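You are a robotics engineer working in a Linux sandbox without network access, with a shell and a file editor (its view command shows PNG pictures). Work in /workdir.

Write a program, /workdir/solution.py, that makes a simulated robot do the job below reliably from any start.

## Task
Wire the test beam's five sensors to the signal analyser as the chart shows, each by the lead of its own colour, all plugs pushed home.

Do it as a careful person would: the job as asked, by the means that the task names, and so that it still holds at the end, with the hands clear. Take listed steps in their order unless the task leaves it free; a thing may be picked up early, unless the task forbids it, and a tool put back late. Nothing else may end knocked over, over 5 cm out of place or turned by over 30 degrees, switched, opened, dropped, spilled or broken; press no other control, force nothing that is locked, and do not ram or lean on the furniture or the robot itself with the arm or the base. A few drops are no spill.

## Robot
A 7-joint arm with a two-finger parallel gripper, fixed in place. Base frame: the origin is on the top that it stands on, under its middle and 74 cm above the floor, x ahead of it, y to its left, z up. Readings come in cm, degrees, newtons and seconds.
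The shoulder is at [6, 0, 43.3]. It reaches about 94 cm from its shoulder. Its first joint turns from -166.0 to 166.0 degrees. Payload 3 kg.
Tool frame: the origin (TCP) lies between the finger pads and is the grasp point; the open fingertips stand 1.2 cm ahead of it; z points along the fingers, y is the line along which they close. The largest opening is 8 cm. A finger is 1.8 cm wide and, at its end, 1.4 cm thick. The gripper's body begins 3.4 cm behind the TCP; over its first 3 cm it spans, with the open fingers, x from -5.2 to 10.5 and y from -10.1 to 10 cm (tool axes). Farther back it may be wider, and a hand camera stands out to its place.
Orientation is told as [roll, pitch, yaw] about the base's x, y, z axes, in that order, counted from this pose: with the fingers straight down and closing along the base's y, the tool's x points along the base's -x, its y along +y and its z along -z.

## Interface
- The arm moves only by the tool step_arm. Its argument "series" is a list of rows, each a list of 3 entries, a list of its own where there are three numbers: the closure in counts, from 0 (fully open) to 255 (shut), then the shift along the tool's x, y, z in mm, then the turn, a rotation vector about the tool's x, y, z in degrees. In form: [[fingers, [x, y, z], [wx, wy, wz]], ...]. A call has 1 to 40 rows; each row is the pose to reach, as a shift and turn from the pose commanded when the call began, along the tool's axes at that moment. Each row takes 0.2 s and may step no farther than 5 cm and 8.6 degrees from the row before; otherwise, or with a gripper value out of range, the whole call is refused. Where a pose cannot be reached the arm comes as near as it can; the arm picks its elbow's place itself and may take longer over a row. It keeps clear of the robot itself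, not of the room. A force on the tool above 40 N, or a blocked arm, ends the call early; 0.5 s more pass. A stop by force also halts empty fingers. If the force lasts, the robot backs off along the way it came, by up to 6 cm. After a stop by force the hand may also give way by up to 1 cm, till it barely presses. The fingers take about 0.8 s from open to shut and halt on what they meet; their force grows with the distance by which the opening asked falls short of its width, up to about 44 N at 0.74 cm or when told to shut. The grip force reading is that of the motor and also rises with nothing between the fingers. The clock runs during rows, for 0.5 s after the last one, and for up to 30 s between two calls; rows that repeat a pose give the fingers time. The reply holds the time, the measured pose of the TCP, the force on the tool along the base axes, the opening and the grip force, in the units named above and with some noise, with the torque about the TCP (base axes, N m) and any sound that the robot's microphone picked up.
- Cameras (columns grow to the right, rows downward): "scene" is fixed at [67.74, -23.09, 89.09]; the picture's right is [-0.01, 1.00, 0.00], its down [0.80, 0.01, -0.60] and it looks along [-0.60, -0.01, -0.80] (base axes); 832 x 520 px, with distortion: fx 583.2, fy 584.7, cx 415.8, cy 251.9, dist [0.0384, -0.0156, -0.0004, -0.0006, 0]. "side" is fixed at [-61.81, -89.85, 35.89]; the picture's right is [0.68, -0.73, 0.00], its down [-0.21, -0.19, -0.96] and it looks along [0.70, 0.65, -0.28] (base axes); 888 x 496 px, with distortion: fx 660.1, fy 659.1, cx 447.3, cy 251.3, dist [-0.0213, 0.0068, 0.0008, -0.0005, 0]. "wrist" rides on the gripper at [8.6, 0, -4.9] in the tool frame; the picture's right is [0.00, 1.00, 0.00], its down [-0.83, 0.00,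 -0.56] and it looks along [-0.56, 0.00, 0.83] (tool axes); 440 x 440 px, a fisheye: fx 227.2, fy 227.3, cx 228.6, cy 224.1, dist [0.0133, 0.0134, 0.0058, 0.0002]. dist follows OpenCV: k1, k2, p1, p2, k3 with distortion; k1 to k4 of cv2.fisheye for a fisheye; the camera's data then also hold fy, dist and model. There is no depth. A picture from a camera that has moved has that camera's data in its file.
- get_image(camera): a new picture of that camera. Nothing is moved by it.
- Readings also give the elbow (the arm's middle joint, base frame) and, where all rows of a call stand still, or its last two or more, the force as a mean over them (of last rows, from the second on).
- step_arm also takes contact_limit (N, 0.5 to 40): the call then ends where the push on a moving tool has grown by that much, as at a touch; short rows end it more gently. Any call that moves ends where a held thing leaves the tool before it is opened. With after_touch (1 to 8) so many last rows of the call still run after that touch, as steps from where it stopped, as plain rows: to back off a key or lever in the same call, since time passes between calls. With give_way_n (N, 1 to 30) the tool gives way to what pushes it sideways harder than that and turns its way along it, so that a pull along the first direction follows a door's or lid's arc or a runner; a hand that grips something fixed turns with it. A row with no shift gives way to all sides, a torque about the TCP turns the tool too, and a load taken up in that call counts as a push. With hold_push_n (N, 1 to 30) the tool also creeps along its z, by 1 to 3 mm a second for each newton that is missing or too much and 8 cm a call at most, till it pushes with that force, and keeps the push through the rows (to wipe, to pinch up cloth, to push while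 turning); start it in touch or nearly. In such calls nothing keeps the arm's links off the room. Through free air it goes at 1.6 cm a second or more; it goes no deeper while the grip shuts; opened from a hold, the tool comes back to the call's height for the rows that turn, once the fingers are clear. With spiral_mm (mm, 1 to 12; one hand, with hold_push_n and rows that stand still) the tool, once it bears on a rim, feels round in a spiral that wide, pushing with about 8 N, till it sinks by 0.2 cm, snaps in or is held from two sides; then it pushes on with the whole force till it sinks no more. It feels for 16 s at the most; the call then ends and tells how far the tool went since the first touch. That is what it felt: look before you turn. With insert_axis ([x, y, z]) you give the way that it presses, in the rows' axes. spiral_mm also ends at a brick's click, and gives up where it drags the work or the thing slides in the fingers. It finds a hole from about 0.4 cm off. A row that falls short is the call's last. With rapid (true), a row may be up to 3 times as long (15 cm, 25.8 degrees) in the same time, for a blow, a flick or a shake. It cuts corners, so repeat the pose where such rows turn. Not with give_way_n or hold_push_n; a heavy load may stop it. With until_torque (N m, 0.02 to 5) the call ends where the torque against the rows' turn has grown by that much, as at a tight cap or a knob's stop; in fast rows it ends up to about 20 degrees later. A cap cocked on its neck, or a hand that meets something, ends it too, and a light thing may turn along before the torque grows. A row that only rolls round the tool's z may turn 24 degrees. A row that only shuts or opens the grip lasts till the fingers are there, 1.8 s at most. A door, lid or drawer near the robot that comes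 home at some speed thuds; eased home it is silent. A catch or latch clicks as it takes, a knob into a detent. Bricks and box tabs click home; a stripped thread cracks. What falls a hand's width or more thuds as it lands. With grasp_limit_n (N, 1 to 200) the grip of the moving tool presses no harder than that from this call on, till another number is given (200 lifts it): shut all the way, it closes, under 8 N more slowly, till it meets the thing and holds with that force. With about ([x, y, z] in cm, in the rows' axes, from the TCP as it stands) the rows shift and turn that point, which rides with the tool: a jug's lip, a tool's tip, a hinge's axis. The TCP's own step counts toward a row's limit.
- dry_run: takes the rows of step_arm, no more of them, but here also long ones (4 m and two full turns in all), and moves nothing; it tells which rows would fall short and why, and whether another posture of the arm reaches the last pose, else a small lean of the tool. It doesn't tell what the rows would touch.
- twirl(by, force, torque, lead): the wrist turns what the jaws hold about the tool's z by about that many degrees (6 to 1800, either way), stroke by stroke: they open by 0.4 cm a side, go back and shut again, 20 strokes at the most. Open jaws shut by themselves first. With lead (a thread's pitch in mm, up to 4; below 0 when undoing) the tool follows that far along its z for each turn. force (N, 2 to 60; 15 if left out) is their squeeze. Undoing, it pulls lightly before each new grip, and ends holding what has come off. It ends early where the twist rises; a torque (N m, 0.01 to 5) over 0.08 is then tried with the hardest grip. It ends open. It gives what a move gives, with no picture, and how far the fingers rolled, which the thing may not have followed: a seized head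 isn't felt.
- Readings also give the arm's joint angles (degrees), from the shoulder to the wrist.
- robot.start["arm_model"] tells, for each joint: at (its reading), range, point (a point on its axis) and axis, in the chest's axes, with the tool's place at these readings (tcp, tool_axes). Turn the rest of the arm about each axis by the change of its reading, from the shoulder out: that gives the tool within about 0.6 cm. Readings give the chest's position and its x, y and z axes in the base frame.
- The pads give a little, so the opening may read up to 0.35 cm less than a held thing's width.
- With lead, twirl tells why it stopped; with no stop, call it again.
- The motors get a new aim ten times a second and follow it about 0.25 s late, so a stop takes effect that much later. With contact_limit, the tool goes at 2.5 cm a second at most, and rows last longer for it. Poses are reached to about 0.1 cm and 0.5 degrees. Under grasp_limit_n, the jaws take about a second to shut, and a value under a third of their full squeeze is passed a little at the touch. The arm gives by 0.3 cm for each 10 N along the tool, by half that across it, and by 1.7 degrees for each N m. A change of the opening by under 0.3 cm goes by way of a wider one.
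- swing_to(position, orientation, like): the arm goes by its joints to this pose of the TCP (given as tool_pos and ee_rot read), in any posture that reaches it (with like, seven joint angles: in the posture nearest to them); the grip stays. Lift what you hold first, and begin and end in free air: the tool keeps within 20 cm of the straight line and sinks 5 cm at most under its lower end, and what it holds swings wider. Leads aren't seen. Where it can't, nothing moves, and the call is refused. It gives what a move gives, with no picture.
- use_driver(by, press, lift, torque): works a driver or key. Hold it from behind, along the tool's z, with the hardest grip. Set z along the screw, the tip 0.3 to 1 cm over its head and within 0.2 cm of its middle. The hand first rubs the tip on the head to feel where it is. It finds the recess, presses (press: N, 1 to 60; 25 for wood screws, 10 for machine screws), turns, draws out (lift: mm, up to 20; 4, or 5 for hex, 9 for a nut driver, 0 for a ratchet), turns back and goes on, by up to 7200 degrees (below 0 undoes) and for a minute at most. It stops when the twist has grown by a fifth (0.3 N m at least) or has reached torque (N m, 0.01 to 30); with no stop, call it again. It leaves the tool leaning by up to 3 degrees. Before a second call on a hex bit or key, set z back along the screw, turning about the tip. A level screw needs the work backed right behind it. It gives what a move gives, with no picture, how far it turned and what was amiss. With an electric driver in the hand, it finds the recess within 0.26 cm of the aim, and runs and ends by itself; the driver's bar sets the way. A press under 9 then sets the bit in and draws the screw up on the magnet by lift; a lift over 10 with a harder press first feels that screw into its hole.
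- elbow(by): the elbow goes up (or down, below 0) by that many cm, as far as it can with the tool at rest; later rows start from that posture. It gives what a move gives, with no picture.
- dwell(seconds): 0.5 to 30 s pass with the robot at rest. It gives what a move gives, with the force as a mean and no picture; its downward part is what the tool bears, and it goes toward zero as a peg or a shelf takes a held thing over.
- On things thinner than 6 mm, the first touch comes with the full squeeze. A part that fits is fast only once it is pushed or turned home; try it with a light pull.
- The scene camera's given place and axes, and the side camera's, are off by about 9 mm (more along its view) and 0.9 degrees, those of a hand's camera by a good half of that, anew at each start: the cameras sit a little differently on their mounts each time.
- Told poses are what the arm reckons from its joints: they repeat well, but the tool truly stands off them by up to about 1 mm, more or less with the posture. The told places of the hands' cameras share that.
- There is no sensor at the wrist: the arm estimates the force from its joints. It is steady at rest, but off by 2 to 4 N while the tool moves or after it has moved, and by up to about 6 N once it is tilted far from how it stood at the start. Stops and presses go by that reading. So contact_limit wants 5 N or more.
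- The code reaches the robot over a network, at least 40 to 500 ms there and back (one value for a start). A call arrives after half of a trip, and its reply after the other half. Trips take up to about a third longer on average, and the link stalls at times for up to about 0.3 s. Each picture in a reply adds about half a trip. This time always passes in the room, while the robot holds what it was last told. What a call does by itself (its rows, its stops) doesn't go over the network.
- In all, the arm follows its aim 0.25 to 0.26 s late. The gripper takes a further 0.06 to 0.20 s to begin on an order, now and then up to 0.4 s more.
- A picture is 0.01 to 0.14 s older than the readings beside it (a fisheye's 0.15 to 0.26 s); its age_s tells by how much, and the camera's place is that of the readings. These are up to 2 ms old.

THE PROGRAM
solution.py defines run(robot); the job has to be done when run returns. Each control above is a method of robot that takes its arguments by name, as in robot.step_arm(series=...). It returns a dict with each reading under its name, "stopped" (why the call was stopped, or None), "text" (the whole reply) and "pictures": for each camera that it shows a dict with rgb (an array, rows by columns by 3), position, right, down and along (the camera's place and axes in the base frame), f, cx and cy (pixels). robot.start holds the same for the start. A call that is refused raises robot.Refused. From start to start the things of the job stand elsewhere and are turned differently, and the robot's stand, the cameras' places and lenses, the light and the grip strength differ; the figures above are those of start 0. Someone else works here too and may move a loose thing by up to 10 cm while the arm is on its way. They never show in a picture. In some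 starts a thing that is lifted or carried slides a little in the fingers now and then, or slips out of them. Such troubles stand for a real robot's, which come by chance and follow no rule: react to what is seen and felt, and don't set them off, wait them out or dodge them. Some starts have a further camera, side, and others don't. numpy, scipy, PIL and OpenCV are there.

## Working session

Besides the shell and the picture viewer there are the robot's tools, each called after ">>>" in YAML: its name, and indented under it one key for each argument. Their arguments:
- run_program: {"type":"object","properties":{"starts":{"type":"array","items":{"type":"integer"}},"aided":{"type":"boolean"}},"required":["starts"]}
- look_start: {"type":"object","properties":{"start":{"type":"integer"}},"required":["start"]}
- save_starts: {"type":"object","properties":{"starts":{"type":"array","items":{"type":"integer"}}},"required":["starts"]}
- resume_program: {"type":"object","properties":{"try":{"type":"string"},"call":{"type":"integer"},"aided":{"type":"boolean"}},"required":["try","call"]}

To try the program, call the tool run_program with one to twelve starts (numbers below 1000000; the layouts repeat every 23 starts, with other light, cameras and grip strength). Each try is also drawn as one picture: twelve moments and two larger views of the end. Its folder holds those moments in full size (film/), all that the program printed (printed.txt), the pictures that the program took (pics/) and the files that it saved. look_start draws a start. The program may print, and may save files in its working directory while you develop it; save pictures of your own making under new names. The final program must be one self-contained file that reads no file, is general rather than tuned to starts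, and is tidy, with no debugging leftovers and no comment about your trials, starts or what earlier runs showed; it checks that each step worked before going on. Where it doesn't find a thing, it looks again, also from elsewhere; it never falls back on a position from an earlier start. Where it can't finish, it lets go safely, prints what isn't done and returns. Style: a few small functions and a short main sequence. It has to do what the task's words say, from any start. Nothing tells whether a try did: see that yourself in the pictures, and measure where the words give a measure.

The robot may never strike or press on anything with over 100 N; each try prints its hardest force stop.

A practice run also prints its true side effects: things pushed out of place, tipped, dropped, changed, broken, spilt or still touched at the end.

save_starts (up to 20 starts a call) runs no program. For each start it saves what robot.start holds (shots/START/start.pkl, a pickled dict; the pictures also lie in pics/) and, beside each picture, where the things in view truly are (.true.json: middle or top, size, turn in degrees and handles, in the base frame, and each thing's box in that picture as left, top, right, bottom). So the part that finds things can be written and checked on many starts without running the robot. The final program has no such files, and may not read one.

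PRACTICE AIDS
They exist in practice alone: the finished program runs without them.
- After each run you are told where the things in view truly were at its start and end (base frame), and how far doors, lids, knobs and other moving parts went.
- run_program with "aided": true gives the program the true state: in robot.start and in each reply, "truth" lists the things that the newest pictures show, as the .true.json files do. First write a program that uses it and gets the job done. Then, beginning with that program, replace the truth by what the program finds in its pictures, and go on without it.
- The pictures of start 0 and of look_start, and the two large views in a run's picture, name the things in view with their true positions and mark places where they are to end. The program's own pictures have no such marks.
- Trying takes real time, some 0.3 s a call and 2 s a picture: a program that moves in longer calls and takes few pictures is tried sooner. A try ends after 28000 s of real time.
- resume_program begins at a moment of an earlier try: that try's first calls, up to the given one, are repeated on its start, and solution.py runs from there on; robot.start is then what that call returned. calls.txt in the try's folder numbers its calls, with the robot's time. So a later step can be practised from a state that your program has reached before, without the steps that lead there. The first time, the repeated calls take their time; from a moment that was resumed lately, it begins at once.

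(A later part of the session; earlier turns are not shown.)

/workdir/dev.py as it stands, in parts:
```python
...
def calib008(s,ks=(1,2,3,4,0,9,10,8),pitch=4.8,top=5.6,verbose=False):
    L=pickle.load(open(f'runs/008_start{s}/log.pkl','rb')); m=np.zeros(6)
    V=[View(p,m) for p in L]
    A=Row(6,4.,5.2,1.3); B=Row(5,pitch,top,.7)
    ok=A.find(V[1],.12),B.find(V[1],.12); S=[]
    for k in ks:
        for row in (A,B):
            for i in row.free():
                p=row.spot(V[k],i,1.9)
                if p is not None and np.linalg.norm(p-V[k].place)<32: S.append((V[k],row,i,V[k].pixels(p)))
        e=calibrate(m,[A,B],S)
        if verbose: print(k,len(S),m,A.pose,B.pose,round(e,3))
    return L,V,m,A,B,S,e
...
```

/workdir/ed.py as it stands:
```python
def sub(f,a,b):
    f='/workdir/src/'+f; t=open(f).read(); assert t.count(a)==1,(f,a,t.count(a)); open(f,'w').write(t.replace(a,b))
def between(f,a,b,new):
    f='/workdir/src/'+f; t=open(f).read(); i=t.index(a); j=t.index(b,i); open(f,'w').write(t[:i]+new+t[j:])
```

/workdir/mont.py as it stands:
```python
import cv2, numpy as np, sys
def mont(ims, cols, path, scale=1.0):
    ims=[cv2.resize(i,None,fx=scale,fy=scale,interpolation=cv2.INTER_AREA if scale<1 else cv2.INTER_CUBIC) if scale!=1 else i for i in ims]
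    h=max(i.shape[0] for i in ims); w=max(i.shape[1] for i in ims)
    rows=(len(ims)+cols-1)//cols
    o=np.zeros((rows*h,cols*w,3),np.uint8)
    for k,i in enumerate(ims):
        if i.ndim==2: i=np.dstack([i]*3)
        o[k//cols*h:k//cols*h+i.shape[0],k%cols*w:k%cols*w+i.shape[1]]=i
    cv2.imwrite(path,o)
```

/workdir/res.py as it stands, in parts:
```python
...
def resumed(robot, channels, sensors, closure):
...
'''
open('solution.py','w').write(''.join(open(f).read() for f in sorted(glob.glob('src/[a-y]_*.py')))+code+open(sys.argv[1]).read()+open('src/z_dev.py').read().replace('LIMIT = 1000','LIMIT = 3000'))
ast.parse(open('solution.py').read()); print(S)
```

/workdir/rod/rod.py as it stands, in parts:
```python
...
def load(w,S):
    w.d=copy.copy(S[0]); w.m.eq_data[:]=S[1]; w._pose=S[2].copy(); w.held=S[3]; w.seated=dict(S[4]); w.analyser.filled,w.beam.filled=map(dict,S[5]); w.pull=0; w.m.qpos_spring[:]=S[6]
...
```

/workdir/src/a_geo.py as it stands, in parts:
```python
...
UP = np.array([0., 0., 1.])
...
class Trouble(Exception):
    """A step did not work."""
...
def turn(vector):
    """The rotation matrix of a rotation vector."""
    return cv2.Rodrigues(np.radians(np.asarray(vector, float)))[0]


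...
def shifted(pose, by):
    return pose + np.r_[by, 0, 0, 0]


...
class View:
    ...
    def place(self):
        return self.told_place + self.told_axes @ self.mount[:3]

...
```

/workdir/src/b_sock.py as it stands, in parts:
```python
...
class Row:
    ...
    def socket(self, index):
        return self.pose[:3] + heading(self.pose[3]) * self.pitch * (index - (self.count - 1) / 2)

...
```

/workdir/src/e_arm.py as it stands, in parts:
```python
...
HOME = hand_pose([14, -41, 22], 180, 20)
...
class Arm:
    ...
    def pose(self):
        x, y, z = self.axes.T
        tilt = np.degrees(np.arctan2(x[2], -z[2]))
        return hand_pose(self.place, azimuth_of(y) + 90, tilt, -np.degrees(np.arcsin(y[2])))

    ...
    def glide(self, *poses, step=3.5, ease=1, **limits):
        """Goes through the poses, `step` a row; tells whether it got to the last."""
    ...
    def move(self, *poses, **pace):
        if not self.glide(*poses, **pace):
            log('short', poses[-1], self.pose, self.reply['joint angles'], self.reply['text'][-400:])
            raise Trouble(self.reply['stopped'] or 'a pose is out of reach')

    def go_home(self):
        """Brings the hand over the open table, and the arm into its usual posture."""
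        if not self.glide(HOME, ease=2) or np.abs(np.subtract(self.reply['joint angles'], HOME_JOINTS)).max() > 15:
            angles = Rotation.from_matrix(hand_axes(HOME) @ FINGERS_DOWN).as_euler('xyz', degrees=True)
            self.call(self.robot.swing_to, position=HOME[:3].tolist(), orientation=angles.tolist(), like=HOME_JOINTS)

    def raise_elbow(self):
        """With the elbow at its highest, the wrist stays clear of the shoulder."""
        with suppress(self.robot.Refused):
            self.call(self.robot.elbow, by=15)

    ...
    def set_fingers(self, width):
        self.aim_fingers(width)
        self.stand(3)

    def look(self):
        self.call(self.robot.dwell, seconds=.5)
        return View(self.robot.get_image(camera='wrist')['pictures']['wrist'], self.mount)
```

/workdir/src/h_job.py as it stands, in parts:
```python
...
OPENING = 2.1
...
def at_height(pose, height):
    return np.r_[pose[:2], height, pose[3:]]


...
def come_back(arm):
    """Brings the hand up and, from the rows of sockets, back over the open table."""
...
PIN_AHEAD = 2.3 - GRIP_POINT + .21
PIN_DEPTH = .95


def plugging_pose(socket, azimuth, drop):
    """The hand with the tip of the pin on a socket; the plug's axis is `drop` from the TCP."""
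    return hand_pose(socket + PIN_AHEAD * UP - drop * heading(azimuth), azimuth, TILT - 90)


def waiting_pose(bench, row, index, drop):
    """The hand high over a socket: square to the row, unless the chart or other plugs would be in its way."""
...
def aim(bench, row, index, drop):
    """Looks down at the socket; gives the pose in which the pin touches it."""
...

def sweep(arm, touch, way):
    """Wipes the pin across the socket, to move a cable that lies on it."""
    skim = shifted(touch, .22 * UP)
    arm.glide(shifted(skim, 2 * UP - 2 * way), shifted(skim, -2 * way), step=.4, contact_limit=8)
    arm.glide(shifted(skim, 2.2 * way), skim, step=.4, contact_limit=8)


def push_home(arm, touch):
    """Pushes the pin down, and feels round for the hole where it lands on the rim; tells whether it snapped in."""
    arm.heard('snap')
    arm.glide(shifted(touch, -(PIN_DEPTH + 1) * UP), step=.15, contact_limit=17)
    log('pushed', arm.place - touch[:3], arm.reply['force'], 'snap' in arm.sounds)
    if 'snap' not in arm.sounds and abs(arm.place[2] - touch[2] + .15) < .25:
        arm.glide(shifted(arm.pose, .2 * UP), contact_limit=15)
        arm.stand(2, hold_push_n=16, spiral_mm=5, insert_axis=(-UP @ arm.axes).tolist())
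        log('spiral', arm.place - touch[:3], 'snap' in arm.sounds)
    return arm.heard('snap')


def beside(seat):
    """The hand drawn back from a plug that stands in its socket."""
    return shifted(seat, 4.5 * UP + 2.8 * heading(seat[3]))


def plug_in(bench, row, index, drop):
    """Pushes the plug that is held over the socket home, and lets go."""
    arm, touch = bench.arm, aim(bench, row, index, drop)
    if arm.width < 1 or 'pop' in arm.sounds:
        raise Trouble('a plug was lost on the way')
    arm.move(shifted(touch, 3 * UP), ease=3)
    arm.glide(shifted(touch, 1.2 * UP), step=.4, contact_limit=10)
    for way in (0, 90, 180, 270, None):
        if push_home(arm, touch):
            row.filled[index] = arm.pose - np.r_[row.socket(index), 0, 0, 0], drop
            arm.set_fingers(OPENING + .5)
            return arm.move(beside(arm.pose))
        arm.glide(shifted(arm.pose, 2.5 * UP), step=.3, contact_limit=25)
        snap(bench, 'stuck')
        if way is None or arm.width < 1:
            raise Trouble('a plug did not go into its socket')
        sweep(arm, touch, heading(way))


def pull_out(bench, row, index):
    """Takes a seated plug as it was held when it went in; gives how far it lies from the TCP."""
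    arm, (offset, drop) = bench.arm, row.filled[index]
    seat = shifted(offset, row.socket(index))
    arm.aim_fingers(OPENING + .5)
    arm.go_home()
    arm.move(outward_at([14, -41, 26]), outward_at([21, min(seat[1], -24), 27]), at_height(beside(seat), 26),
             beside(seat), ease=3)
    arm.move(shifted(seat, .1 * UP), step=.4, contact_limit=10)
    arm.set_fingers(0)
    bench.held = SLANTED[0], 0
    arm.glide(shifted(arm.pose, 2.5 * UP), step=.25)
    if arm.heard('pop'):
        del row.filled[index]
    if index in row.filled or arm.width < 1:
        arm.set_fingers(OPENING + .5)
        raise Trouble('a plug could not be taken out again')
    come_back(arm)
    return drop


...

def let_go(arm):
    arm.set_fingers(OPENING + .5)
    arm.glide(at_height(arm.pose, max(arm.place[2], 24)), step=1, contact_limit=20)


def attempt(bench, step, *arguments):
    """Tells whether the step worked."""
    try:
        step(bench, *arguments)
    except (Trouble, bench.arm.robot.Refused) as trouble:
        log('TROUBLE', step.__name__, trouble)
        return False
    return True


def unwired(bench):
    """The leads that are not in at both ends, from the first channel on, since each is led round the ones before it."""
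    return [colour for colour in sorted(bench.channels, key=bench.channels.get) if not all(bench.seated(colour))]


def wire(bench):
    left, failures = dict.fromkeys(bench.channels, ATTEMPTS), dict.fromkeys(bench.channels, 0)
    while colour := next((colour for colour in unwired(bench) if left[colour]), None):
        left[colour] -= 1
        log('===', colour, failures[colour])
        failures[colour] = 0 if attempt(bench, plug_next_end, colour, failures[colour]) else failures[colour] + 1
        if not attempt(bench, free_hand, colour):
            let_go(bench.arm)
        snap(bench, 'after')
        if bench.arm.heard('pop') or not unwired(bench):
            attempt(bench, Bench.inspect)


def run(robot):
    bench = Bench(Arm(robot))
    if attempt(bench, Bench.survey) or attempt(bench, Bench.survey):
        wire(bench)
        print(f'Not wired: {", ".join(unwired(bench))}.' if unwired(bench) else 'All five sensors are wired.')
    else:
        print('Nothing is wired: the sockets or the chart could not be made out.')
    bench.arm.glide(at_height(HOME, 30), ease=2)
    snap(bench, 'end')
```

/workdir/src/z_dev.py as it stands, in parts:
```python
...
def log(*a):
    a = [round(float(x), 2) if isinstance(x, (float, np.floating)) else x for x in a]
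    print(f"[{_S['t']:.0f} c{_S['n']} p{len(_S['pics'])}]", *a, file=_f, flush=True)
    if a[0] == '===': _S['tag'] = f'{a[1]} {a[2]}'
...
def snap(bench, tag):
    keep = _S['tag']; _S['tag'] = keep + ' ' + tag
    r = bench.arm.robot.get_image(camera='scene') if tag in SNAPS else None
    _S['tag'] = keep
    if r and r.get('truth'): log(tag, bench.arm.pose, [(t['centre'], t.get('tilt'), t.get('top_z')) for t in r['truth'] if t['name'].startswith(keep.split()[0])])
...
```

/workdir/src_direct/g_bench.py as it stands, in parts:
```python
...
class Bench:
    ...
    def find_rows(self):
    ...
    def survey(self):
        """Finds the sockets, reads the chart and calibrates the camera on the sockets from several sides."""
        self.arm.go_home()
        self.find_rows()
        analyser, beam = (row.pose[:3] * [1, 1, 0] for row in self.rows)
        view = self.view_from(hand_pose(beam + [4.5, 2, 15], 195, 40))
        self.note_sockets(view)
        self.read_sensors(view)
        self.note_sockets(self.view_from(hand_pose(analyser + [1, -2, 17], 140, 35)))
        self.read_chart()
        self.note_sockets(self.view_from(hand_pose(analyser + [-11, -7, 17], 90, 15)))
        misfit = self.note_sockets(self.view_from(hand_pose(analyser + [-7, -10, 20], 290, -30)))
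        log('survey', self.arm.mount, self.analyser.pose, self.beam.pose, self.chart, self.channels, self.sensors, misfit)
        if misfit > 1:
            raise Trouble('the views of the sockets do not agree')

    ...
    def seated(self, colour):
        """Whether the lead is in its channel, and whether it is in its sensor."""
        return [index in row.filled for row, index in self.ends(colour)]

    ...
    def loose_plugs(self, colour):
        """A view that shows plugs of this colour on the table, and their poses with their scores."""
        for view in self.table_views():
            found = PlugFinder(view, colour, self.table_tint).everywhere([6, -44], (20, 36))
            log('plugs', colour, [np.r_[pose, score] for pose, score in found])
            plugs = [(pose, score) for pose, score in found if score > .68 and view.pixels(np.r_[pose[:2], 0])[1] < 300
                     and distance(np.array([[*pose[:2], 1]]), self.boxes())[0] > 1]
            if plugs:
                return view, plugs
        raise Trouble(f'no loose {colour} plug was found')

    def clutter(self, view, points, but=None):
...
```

View /workdir/v/b.png

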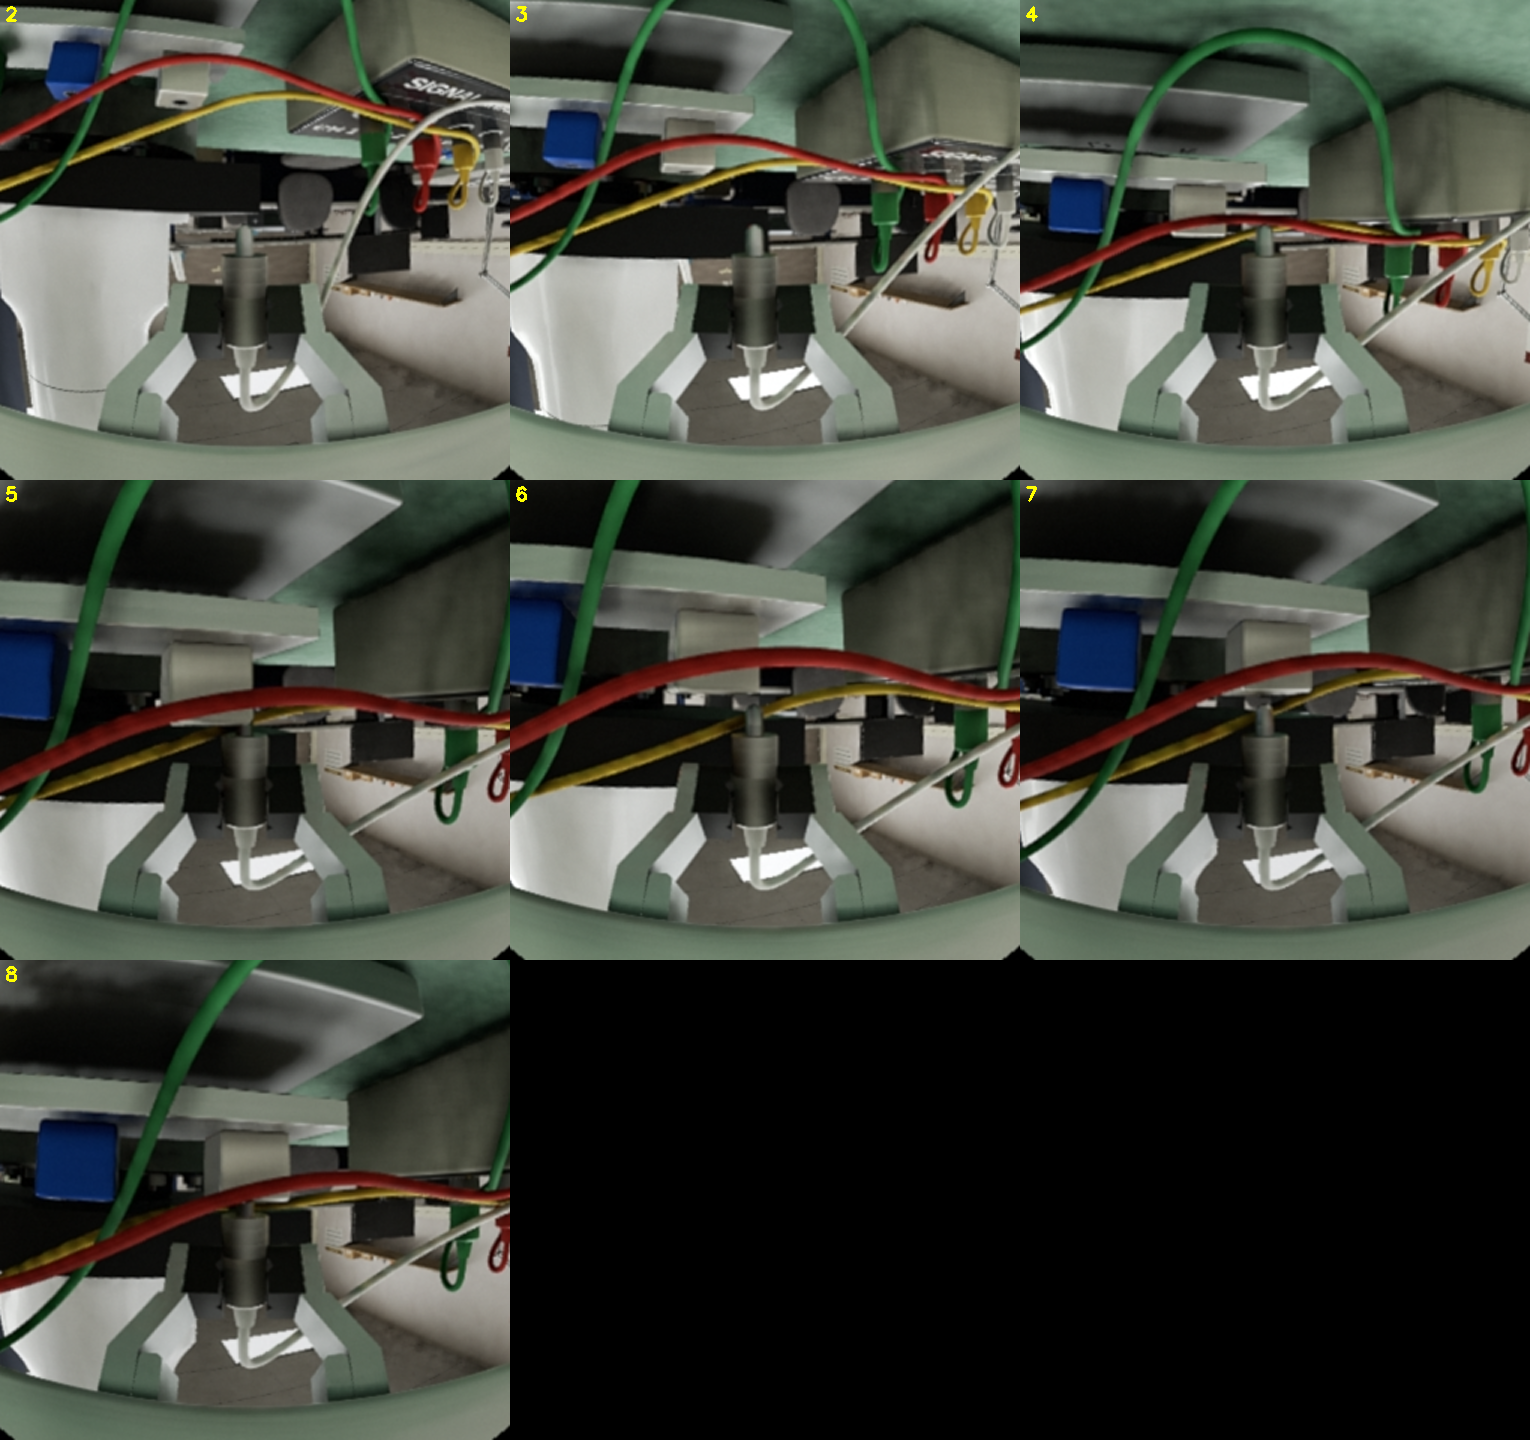

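View /workdir/runs/019_start0/film.png

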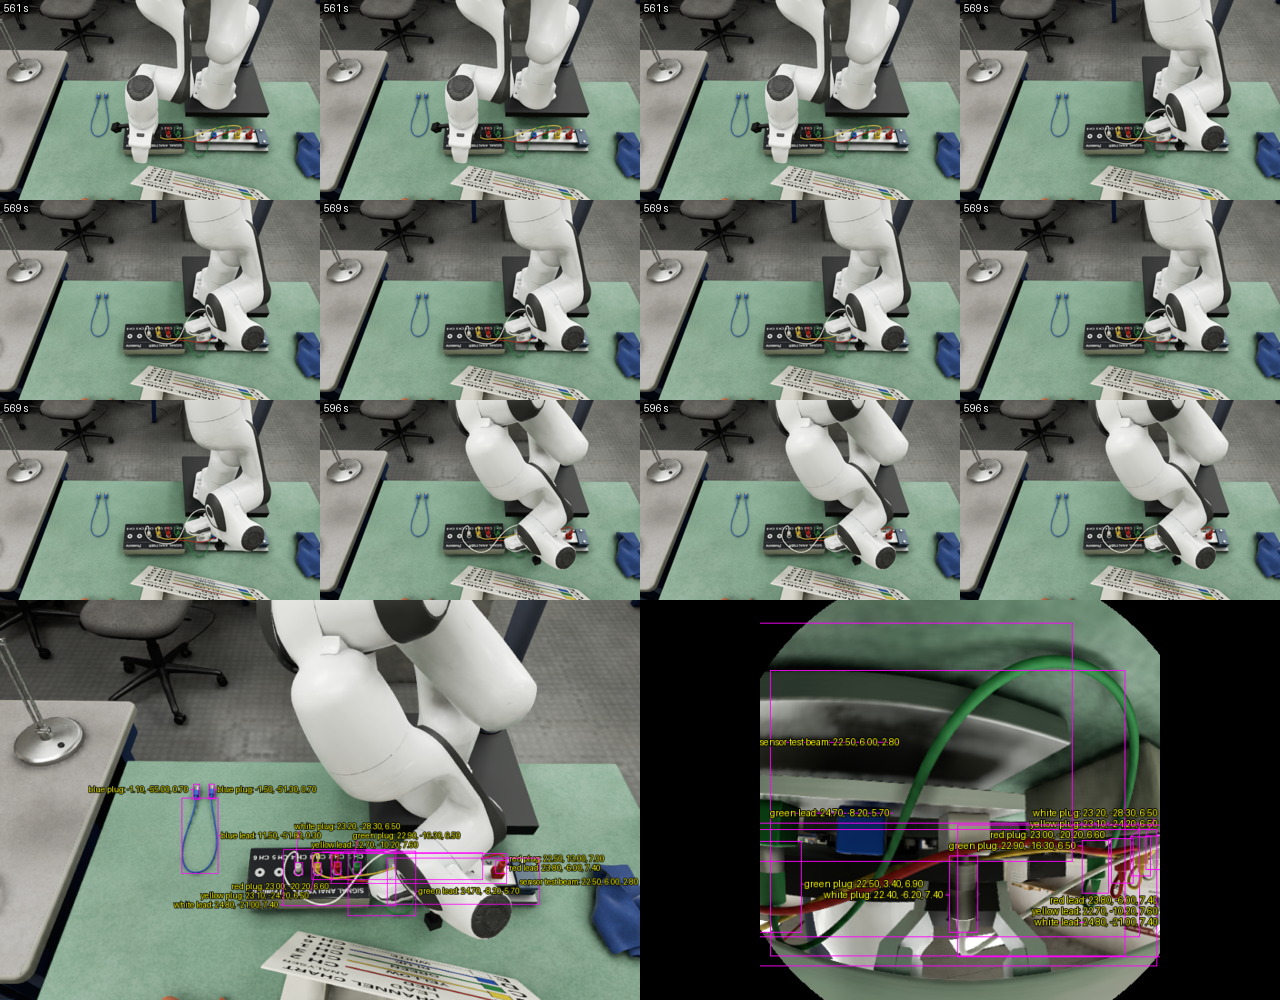

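```bash
cd /workdir; cat > exp/e4.py <<'E'
def run(robot):
    b, v = resumed(robot, [0, 1, 2, 3], [0, 1, 2], 255); arm = b.arm
    touch = aim(b, b.beam, 4, -.85)
    def at(e, n, u): return shifted(touch, [e, n, u])
    arm.move(at(2.2, -2, 4), ease=3)
    arm.glide(at(2.2, -2, 1), step=.5, contact_limit=10)
    arm.glide(at(2.2, -2, -.9), step=.4, contact_limit=8); log('low', arm.place - touch[:3]); arm.look()
    arm.glide(at(-2.2, -2, -.9), step=.4, contact_limit=8); log('west', arm.place - touch[:3]); arm.look()
    arm.glide(at(-2.2, -2, -1.5), at(-1, -2, -1.5), step=.3, contact_limit=8); log('down', arm.place - touch[:3]); arm.look()
    arm.glide(at(0, -2, -1), at(0, -2, .3), step=.3, contact_limit=8); log('up', arm.place - touch[:3]); arm.look()
    arm.glide(at(0, 0, .3), step=.3, contact_limit=8); log('centre', arm.place - touch[:3]); arm.look()
    ok = push_home(arm, touch); arm.look(); log('RESULT', ok)
    if ok:
        b.beam.filled[4] = 0; arm.set_fingers(OPENING + .5); arm.move(beside(arm.pose)); arm.look(); come_back(arm); snap(b, 'after')
        arm.raise_elbow(); log(arm.reply['text'][:600]); arm.raise_elbow()
E
cat > v11.py <<'E'
# middle of wrist pictures: v11.py run:k,k ...
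import pickle,cv2,sys
from mont import mont
I=[]
for a in sys.argv[1:]:
    r,ks=a.split(':'); L=pickle.load(open('runs/'+r+'/log.pkl','rb'))
    for k in ks.split(','):
        if int(k)>=len(L): continue
        i=cv2.resize(L[int(k)]['rgb'][170:370,90:370,::-1][::-1,::-1],None,fx=1.8,fy=1.8,interpolation=cv2.INTER_CUBIC); cv2.putText(i,k,(5,20),0,.6,(0,255,255),2); I.append(i)
mont(I,3,'v/b.png')
E
python res.py exp/e4.py 016_start0:237 016_start12:217 >/dev/null
```

```text
(no output)
```

>>> resume_program:
  try: "016_start0"
  call: 237
  aided: true

```text
start 0: the program ran to its end; ended at 610 s after 31 calls; force stops 0; side effects: none; picture: runs/020_start0/film.png
truly, at the start (base frame, cm): red lead middle [-7.1, -31.8, 0.3]; red plug middle [-8.8, -18.9, 0.7], turned 180.0 degrees; red plug middle [-4.8, -18.9, 0.7], turned 0.0 degrees; yellow lead middle [9.3, -60.9, 0.3]; yellow plug middle [-3.6, -62.9, 0.7], turned -90.0 degrees; yellow plug middle [-3.6, -58.9, 0.7], turned 90.0 degrees; green lead middle [0.0, -31.9, 0.3]; green plug middle [-2.0, -18.9, 0.7], turned 180.0 degrees; green plug middle [1.9, -18.9, 0.7], turned 0.0 degrees; blue lead middle [11.5, -51.8, 0.3]; blue plug middle [-1.1, -55.0, 0.7], turned -85.0 degrees; blue plug middle [-1.5, -51.0, 0.7], turned 96.0 degrees; white lead middle [7.1, -33.2, 0.3]; white plug middle [5.0, -20.2, 0.7], turned 180.0 degrees; white plug middle [8.9, -20.3, 0.7], turned 0.0 degrees
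truly, at the end (base frame, cm): red lead middle [23.7, -6.1, 7.5]; red plug middle [23.0, -20.2, 6.6], turned 167.0 degrees; red plug middle [22.5, 13.0, 7.0], turned 134.0 degrees; yellow lead middle [22.4, -10.1, 7.7]; yellow plug middle [23.1, -24.2, 6.5], turned 147.0 degrees; yellow plug middle [22.5, 8.2, 6.9], turned 102.0 degrees; green lead middle [24.6, -8.1, 5.7]; green plug middle [22.9, -16.3, 6.5], turned 173.0 degrees; green plug middle [22.5, 3.4, 6.9], turned 95.0 degrees; blue lead middle [11.5, -51.8, 0.3]; blue plug middle [-1.1, -55.0, 0.7], turned -85.0 degrees; blue plug middle [-1.5, -51.3, 0.7], turned 99.0 degrees; white lead middle [24.9, -21.1, 7.3]; white plug middle [23.2, -28.3, 6.5], turned 170.0 degrees; white plug middle [22.4, -6.2, 7.0], turned 94.0 degrees; signal analyser middle [23.2, -26.3, 2.6], turned -89.0 degrees
```

>>> resume_program:
  try: "016_start12"
  call: 217
  aided: true

```text
start 12: the program ran to its end; ended at 583 s after 31 calls; force stops 0; side effects: none; picture: runs/021_start12/film.png
truly, at the start (base frame, cm): red lead middle [-7.1, -31.8, 0.3]; red plug middle [-8.8, -18.9, 0.7], turned 180.0 degrees; red plug middle [-4.8, -18.9, 0.7], turned 0.0 degrees; yellow lead middle [9.3, -60.9, 0.3]; yellow plug middle [-3.6, -62.9, 0.7], turned -90.0 degrees; yellow plug middle [-3.6, -58.9, 0.7], turned 90.0 degrees; green lead middle [0.0, -31.9, 0.3]; green plug middle [-2.0, -18.9, 0.7], turned 180.0 degrees; green plug middle [1.9, -18.9, 0.7], turned 0.0 degrees; blue lead middle [11.5, -51.8, 0.3]; blue plug middle [-1.0, -55.1, 0.7], turned -84.0 degrees; blue plug middle [-1.5, -51.2, 0.7], turned 96.0 degrees; white lead middle [7.1, -31.8, 0.3]; white plug middle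 [4.8, -18.9, 0.7], turned 180.0 degrees; white plug middle [8.8, -18.9, 0.7], turned 0.0 degrees
truly, at the end (base frame, cm): red lead middle [21.7, -5.4, 7.6]; red plug middle [22.7, -19.3, 6.5], turned 139.0 degrees; red plug middle [22.5, 13.0, 7.0], turned 73.0 degrees; yellow lead middle [22.1, -10.2, 8.2]; yellow plug middle [22.4, -23.3, 6.5], turned 146.0 degrees; yellow plug middle [22.5, 8.1, 6.9], turned 102.0 degrees; green lead middle [24.8, -8.1, 6.2]; green plug middle [23.0, -15.3, 6.5], turned 167.0 degrees; green plug middle [22.5, 3.4, 6.9], turned 90.0 degrees; blue lead middle [11.3, -53.6, 0.3]; blue plug middle [-1.2, -56.4, 0.7], turned -82.0 degrees; blue plug middle [-1.5, -54.8, 0.7], turned 101.0 degrees; white lead middle [24.0, -20.5, 7.3]; white plug middle [22.2, -27.3, 6.5], turned 173.0 degrees; white plug middle [22.4, -6.2, 7.0], turned 75.0 degrees; signal analyser middle [22.3, -25.3, 2.6], turned -94.0 degrees
```

```bash
cd /workdir; cut -c1-300 runs/020_start0/log.txt runs/021_start12/log.txt; python v11.py 020_start0:2,3,4,5,6,7 021_start12:2,3,4,5,6,7
```

```text
[568 c2 p1] socket [22.44 -6.14  5.67] [-0.09 -0.04  0.  ] 1.26
[568 c3 p2] above [ 21.84  -6.39  17.36  19.92 -45.1    0.28] [([23.0, -19.0, 10.4], None, 20.7), ([23.2, -28.3, 6.5], 1, None), ([21.0, -6.7, 16.6], 1, None)]
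[575 c6 p2] low [ 2.18 -1.95 -0.88]
[580 c9 p3] west [-2.2  -1.98 -0.9 ]
[583 c12 p4] down [-1.07 -2.   -1.5 ]
[588 c15 p5] up [ 0.07 -1.96  0.26]
[591 c18 p6] centre [ 0.05 -0.06  0.34]
[596 c21 p7] pushed [ 0.11 -0.01 -1.11] [2.2, 0.6, 0.0] True
[597 c23 p8] RESULT True
[607 c29 p10] after [ 13.91 -40.97  26.03 -59.25 -44.9    0.35] [([24.9, -21.1, 7.3], None, 11.1), ([23.2, -28.3, 6.5], 1, None), ([22.4, -6.2, 7.0], 3, None)]
[609 c30 p10] t: 608.6
tool_pos: [13.98, -40.92, 25.98]
ee_rot: [-0.5, -44.9, 121.1]
force: [-0.8, 1.0, -2.5]
wrist_torque: [0.02, 0.02, 0.02]
width: 2.56
grasp_force: 0.1
joint angles: [-106.3, 22.7, 33.6, 119.7, -19.3, 87.5, -181.4]
elbow: [5.21, -19.11, 69.79]
out of reach, approached as far as the arm can: row 1
chest position: [0.01, -0.01, 43.3]
chest axes: [[1.0, 0.0, 0.0], [0.0, 1.0, 0.0], [0.0, 0.0, 1.0]]
[610 c31 p10] real 104.65
[540 c2 p1] socket [22.45 -6.13  5.69] None 1.29
[540 c3 p2] above [ 21.85  -6.16  17.23  -0.07 -45.1    0.07] [([22.3, -18.3, 10.4], None, 20.5), ([22.2, -27.3, 6.5], 0, None), ([20.9, -6.2, 16.4], 1, None)]
[547 c6 p2] low [ 2.18 -1.99 -0.91]
[551 c9 p3] west [-2.15 -1.97 -0.96]
[555 c12 p4] down [-1.05 -2.02 -1.5 ]
[560 c15 p5] up [ 0.04 -2.    0.31]
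[564 c18 p6] centre [ 0.01 -0.04  0.26]
[569 c21 p7] pushed [ 0.06 -0.02 -1.09] [0.7, 0.4, 0.3] True
[570 c23 p8] RESULT True
[579 c29 p10] after [ 13.97 -41.03  25.85 -59.11 -45.2    0.21] [([24.0, -20.5, 7.3], None, 11.1), ([22.2, -27.3, 6.5], 0, None), ([22.4, -6.2, 7.0], 3, None)]
[581 c30 p10] t: 581.3
tool_pos: [13.97, -41.04, 25.85]
ee_rot: [-0.4, -45.1, 120.9]
force: [-0.1, 0.5, -0.5]
wrist_torque: [-0.16, -0.01, -0.31]
width: 2.57
grasp_force: 0.1
joint angles: [-106.4, 23.2, 33.9, 119.3, -19.7, 87.8, -181.0]
elbow: [5.08, -19.3, 69.58]
out of reach, approached as far as the arm can: row 1
chest position: [-0.01, 0.02, 43.29]
chest axes: [[1.0, 0.0, 0.0], [0.0, 1.0, 0.0], [0.0, 0.0, 1.0]]
stops so far: 1, the hardest at 40 N
[583 c31 p10] real 105.95
```

View /workdir/v/b.png

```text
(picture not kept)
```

```bash
cd /workdir; ls runs | tail -4; cat ed.py sm.sh mk.sh; cat src/b_sock.py src/c_plug.py
```

```text
018_start12
019_start0
020_start0
021_start12
def sub(f,a,b):
    f='/workdir/src/'+f; t=open(f).read(); assert t.count(a)==1,(f,a,t.count(a)); open(f,'w').write(t.replace(a,b))
def between(f,a,b,new):
    f='/workdir/src/'+f; t=open(f).read(); i=t.index(a); j=t.index(b,i); open(f,'w').write(t[:i]+new+t[j:])
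for d in "$@"; do echo "== $d"; grep -E "TROUBLE|NOTE|spiral|===|CRASH|pushed.*False" $d/log.txt | sed 's/ c[0-9]* p/ p/; s/  */ /g; s/TROUBLE/!/; s/the [a-z]* plug/plug/; s/step_arm stopped in//' | cut -c1-${W:-70} | awk '{printf "%s | ", $0} END{print ""}' | cut -c1-${N:-2500}; done
cat src/[a-z]_*.py > solution.py && python -c "import ast;ast.parse(open('solution.py').read())" && wc -l solution.py


# ---------------------------------------------------------------- sockets

# A socket looks rounder than this only while it is empty
EMPTY = .78


def round_marks(view, middle, half, radius):
    """Centres and roundness of the rings and discs on a level surface round `middle`."""
    step = radius / 10
    points = level_grid(middle, np.add(half, radius), step)
    gx, gy = np.gradient(blur(view.sample(points), .7), axis=(0, 1))
    xx, xy, yy = ((a * b).sum(2) for a, b in ((gx, gx), (gx, gy), (gy, gy)))
    damping = 1 / np.sqrt(xx + yy + 9)
    xx, xy, yy = xx * damping, xy * damping, yy * damping
    u, v = np.mgrid[-10:11, -10:11]
    disc, twice = (np.hypot(u, v) <= 10) * 1., 2 * np.arctan2(v, u)
    radial = correlate(xx - yy, disc * np.cos(twice)) + correlate(2 * xy, disc * np.sin(twice))
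    lopsided = np.hypot(correlate(xx - yy, disc), correlate(2 * xy, disc))
    score = (radial - .5 * lopsided) / correlate(xx + yy + .5, disc)
    marks = []
    for i, j in peaks(score[10:-10, 10:-10], 15, .65):
        window = np.s_[i:i + 21, j:j + 21]
        tensor = np.stack([xx[window], xy[window], xy[window], yy[window]], -1).reshape(-1, 2, 2)
        shift = meeting_point(tensor, np.column_stack([u.ravel(), v.ravel()]))
        marks.append((points[i + 10, j + 10] + step * np.r_[shift, 0], score[i + 10, j + 10]))
    return marks


def meeting_point(tensor, pixels):
    """Where the gradients of a round mark point; those of stray edges are given no weight."""
    strength = np.trace(tensor, axis1=1, axis2=2) + 1e-9
    across = strength[:, None, None] * np.eye(2) - tensor
    centre = np.zeros(2)
    for _ in range(5):
        arm = pixels - centre
        miss = np.einsum('ni,nij,nj->n', arm, across, arm) / strength
        weighted = across * (np.exp(-miss / 6) * (np.linalg.norm(arm, axis=1) < 9.5))[:, None, None]
        centre = np.linalg.solve(weighted.sum(0) + 1e-6 * np.eye(2), np.einsum('nij,nj->i', weighted, pixels))
    return centre


class Row:
    """A row of sockets; they count from the left as seen from the robot."""

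    def __init__(self, count, pitch, top, mark_radius):
        self.count, self.pitch, self.top, self.mark_radius = count, pitch, top, mark_radius
        self.pose = None
        self.filled = {}

    def socket(self, index):
        return self.pose[:3] + heading(self.pose[3]) * self.pitch * (index - (self.count - 1) / 2)

    def free(self):
        return [index for index in range(self.count) if index not in self.filled]

    def find(self, view, tolerance):
        """The pose at which the view shows the whole pattern of the empty sockets, or None."""
        slots = np.array(self.free())
        if len(slots) < 2:
            return None
        height = self.top if self.pose is None else self.pose[2]
        marks = round_marks(view, np.r_[view.place[:2], height], 34, self.mark_radius)
        share = (slots - slots[0]) / np.ptp(slots)
        places = np.array([place for place, _ in marks])
        best, pose = EMPTY, None
        for first, last in combinations(sorted(places, key=lambda p: -p[1]), 2):
            if abs(np.linalg.norm(last - first) / np.ptp(slots) / self.pitch - 1) < tolerance:
                gaps = np.linalg.norm((first + np.outer(share, last - first))[:, None] - places, axis=2)
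                scores = [marks[gap.argmin()][1] * (gap.min() < .3) for gap in gaps]
                score = np.mean(scores) if len(slots) > 4 else min(scores)
                if score > best:
                    middle = first + (last - first) * ((self.count - 1) / 2 - slots[0]) / np.ptp(slots)
                    best, pose = score, np.r_[middle, azimuth_of(last - first)]
        return pose

    def follow(self, view):
        """Takes over the row's new pose if the view shows that it was moved, and tells whether it was."""
        in_place = [self.spot(view, index, .5, EMPTY) is not None for index in self.free()]
        pose = self.find(view, .05) if 2 * sum(in_place) < len(in_place) else None
        moved = (pose is not None and .5 < np.linalg.norm(pose[:2] - self.pose[:2]) < 13
                 and abs(wrap(pose[3] - self.pose[3])) < 45)
        if moved:
            log('MOVED', self.pose, pose)
            self.pose = pose
        return moved

    def spot(self, view, index, within, least=.65):
        """Where the view shows this socket to be empty, or None."""
        marks = round_marks(view, self.socket(index), within, self.mark_radius)
        place, score = max(marks, key=lambda mark: mark[1], default=(None, 0))
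        return place if score > least else None


def calibrate(mount, rows, sightings):
    """Fits the camera's seat and the rows' poses to (view, row, index, pixel) sightings."""
    def misses(values):
        mount[:] = values[:6]
        for row, pose in zip(rows, values[6:].reshape(-1, 4)):
            row.pose = pose
        errors = [view.pixels(row.socket(index)) - pixel for view, row, index, pixel in sightings]
        return np.concatenate(errors + [mount / 3, [3 * (row.pose[2] - row.top) for row in rows]])

    fit = least_squares(misses, np.concatenate([mount] + [row.pose for row in rows]), loss='soft_l1', f_scale=.5)
    return np.median(np.abs(misses(fit.x)))


# ---------------------------------------------------------------- colours and plugs

# log(red / green) and log(blue / green), less those of the table top
TINTS = {'red': (1.2, 0.), 'yellow': (.3, -.6), 'green': (-.5, -.4), 'blue': (-.25, .65), 'white': (.17, .11)}
PLUG_RADIUS = .7
# A plug along its axis, from its middle towards the pin: (from, to, radius)
CABLE, RELIEF, BODY, BARREL, PIN = (-4., -2.3, .2), (-2.3, -1.5, .35), (-1.5, 0., .7), (0., 1.3, .6), (1.3, 2.3, .2)


def tint(rgb):
    logs = np.log(np.asarray(rgb, np.float32) + 6)
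    return logs[..., [0, 2]] - logs[..., [1]]


def likeness(tints, colour):
    """How much of this colour, from 0 to 1, is in pixels with these tints."""
    size, full = np.linalg.norm(tints, axis=-1) + 1e-6, np.linalg.norm(TINTS[colour])
    along = tints @ unit(TINTS[colour])
    if colour == 'white':
        return (ramp(along, .02, .15) * ramp(size, .55, .35)).astype(np.float32)
    return (ramp(along, .1 * full, .85 * full) * ramp(along / size, .8, .92)).astype(np.float32)


def cover(s, t, parts):
    """The blurred outline of these parts of a plug, s along its axis and t across."""
    inside = np.max([np.minimum(np.minimum(s - a, b - s), r - abs(t)) for a, b, r in parts], axis=0)
    length = np.minimum(s - parts[0][0], parts[-1][1] - s)
    width = np.max([np.where((s >= a) & (s <= b), r - abs(t), -1) for a, b, r in parts], axis=0)
    return ramp(np.maximum(inside, np.minimum(length, width)), -.15, .15)


def agreement(samples, pattern):
    """The correlation of each row of samples with the pattern; faint ones count less."""
    samples, pattern = samples - samples.mean(-1, keepdims=True), unit(pattern - pattern.mean())
    return samples @ pattern / np.sqrt((samples ** 2 + .01).sum(-1))


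class PlugFinder:
    """Matches a plug's outline, lying level at the height z, with one colour of one view."""

    def __init__(self, view, colour, table_tint, z=PLUG_RADIUS):
        tints = tint(blur(view.rgb, .5)) - table_tint
        self.view, self.colour, self.z = view, colour, z
        own, grey = likeness(tints, colour), likeness(tints, 'white')
        if colour == 'white':
            own = own * ramp(maximum_filter(np.linalg.norm(tints, axis=2), 3), .6, .4)
        self.maps = np.dstack([own, grey])

    def score(self, poses, step=.1):
        """How much there is a plug at each of the poses (x, y, azimuth)."""
        s, t = grid(np.arange(-3.2, 2.7, step), np.arange(-1.2, 1.21, step)).reshape(-1, 2).T
        a = np.radians(poses[:, 2:])
        x, y = poses[:, :1] + s * np.cos(a) - t * np.sin(a), poses[:, 1:2] + s * np.sin(a) + t * np.cos(a)
        own, grey = np.moveaxis(self.view.sample(np.dstack([x, y, 0 * x + self.z]), self.maps), 2, 0)
        if self.colour == 'white':
            return agreement(own, cover(s, t, [CABLE, RELIEF, BODY, BARREL, PIN]))
        return (.75 * agreement(own, cover(s, t, [CABLE, RELIEF, BODY]))
                + .25 * agreement(grey, cover(s, t, [BARREL, PIN])))

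    def near(self, place, reach):
        """The best pose near a place, and its score."""
        steps = np.arange(-reach, reach + .1, .4)
        poses = grid(place[0] + steps, place[1] + steps, np.arange(0, 360, 15)).reshape(-1, 3)
        return climb(self.score, poses[self.score(poses, .3).argmax()], [.4, .4, 12], 4)

    def cable(self, plug, length):
        """Poses 1 cm apart along the cable that runs out of a plug."""
        path = [np.r_[plug[:2] + RELIEF[0] * heading(plug[2])[:2], plug[2]]]
        for _ in range(length):
            azimuths = path[-1][2] + np.arange(-24, 25, 3)
            backwards = -np.array([heading(azimuth) for azimuth in azimuths])
            probes = np.r_[path[-1][:2], .3] + backwards[:, None] * np.arange(.5, 2.1, .25)[:, None]
            best = np.argmax(self.view.sample(probes, self.maps)[..., 0].mean(1) - abs(azimuths - path[-1][2]) / 500)
            path.append(np.r_[path[-1][:2] + backwards[best, :2], azimuths[best]])
        return path

    def everywhere(self, middle, half):
        """The poses of the plugs in a rectangle with their scores, the likeliest first."""
        points = level_grid(np.r_[middle, self.z], half, .2)
        own = self.view.sample(points, self.maps)[..., 0]
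        blobs = blur(own, 2) - blur(own, 7)
        spots = sorted(peaks(blobs, 9, .25), key=lambda index: -blobs[index])[:14]
        found = []
        for pose, score in sorted((self.near(points[index], 1.2) for index in spots), key=lambda fit: -fit[1]):
            if score > .55 and all(np.linalg.norm(pose[:2] - other[:2]) > 1.2 for other, _ in found):
                found.append((pose, score))
        return found
```

```bash
cd /workdir; cp -r src src_021; python - <<'E'
from ed import *
between('h_job.py','def sweep(arm, touch, way):','def push_home','''def approach(arm, row, touch, way):
    """Takes the pin along a way to the socket; where it meets something, it comes straight from above instead."""
    poses = [shifted(touch, turn((row.pose[3] + 90) * UP) @ place) for place in way]
    arm.move(at_height(poses[0], touch[2] + 3), ease=3)
    if not arm.glide(*poses, step=.4, contact_limit=9):
        log('met', arm.place - touch[:3])
        arm.glide(at_height(arm.pose, touch[2] + 1.2), shifted(touch, 1.2 * UP), step=.4, contact_limit=20)


''')
sub('h_job.py','''PIN_DEPTH = .95
''','''PIN_DEPTH = .95
# Ways of the pin's tip to a socket, as (away from the robot, along the row, up). A cable that runs over the socket
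# would be caught under the plug: a shove hooks it behind a sensor, a nudge holds it aside, a wipe moves a slack one.
STRAIGHT = [(0, 0, 1.2)]
SHOVE = [(2.2, -2, 1), (2.2, -2, -.9), (-2.2, -2, -.9), (-2.2, -2, -1.5), (-1, -2, -1.5), (0, -2, -1), (0, -2, .3),
         (0, 0, .3)]
NUDGES = [[(x, 0, 1), (x, 0, .05), (0, 0, .05)] for x in (2.5, -2)]
WIPES = [[(x, y, 1), (x, y, .05), (-x, -y, .05), (0, 0, .05)] for x, y in ((2.2, 0), (0, 2), (-2.2, 0), (0, -2))]
''')
between('h_job.py','''    arm.move(shifted(touch, 3 * UP), ease=3)
    arm.glide(shifted(touch, 1.2 * UP)''','def pull_out','''    at_the_end = row is bench.beam and index == row.count - 1
    for way in [SHOVE, SHOVE] * at_the_end + [STRAIGHT] + NUDGES + WIPES:
        approach(arm, row, touch, way)
        if push_home(arm, touch):
            row.filled[index] = arm.pose - np.r_[row.socket(index), 0, 0, 0], drop
            arm.set_fingers(OPENING + .5)
            return arm.move(beside(arm.pose))
        log('stuck', way[0]); arm.look()
        arm.glide(shifted(arm.pose, 2.5 * UP), step=.3, contact_limit=25)
        if arm.width < 1:
            break
    raise Trouble('a plug did not go into its socket')


''')
sub('g_bench.py','''            if plugs:
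                return view, plugs
''','''            if plugs:
                least = plugs[:2 - sum(self.seated(colour))][-1][1] - .03
                return view, [(pose, score) for pose, score in plugs if score > least]
''')
sub('g_bench.py','''        self.arm.go_home()
        self.find_rows()
''','''        self.analyser.pose, self.beam.pose, self.arm.mount[:], self.sightings = None, None, 0, []
        self.arm.go_home()
        self.find_rows()
''')
between('h_job.py','def let_go(arm):','def attempt','''def let_go(bench):
    """Lets go of whatever is in the hand, as low down as it gets."""
    arm = bench.arm
    if arm.closure == 255 and arm.width > .2:
        arm.glide(at_height(arm.pose, 1.5), step=.5, contact_limit=7)
    arm.set_fingers(OPENING + .5)
    arm.glide(at_height(arm.pose, max(arm.place[2], 24)), step=1, contact_limit=20)


def withdraw(bench):
    bench.arm.move(at_height(HOME, 30), ease=2)


''')
sub('h_job.py','let_go(bench.arm)','attempt(bench, let_go)')
sub('h_job.py','    bench.arm.glide(at_height(HOME, 30), ease=2)\n','    attempt(bench, withdraw)\n')
E
cat > exp/e5.py <<'E'
def run(robot):
    b, v = resumed(robot, [0, 1, 2, 3], [0, 1, 2], 255); arm = b.arm
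    attempt(b, plug_in, b.beam, 4, -.85); arm.look(); attempt(b, free_hand, 'white'); snap(b, 'after')
    wire(b); log(unwired(b)); attempt(b, withdraw); snap(b, 'end')
E
sed -i 's/LIMIT = 3000/LIMIT = 900/' res.py; python res.py exp/e5.py 016_start0:237 016_start12:217 >/dev/null
```

```text
(no output)
```

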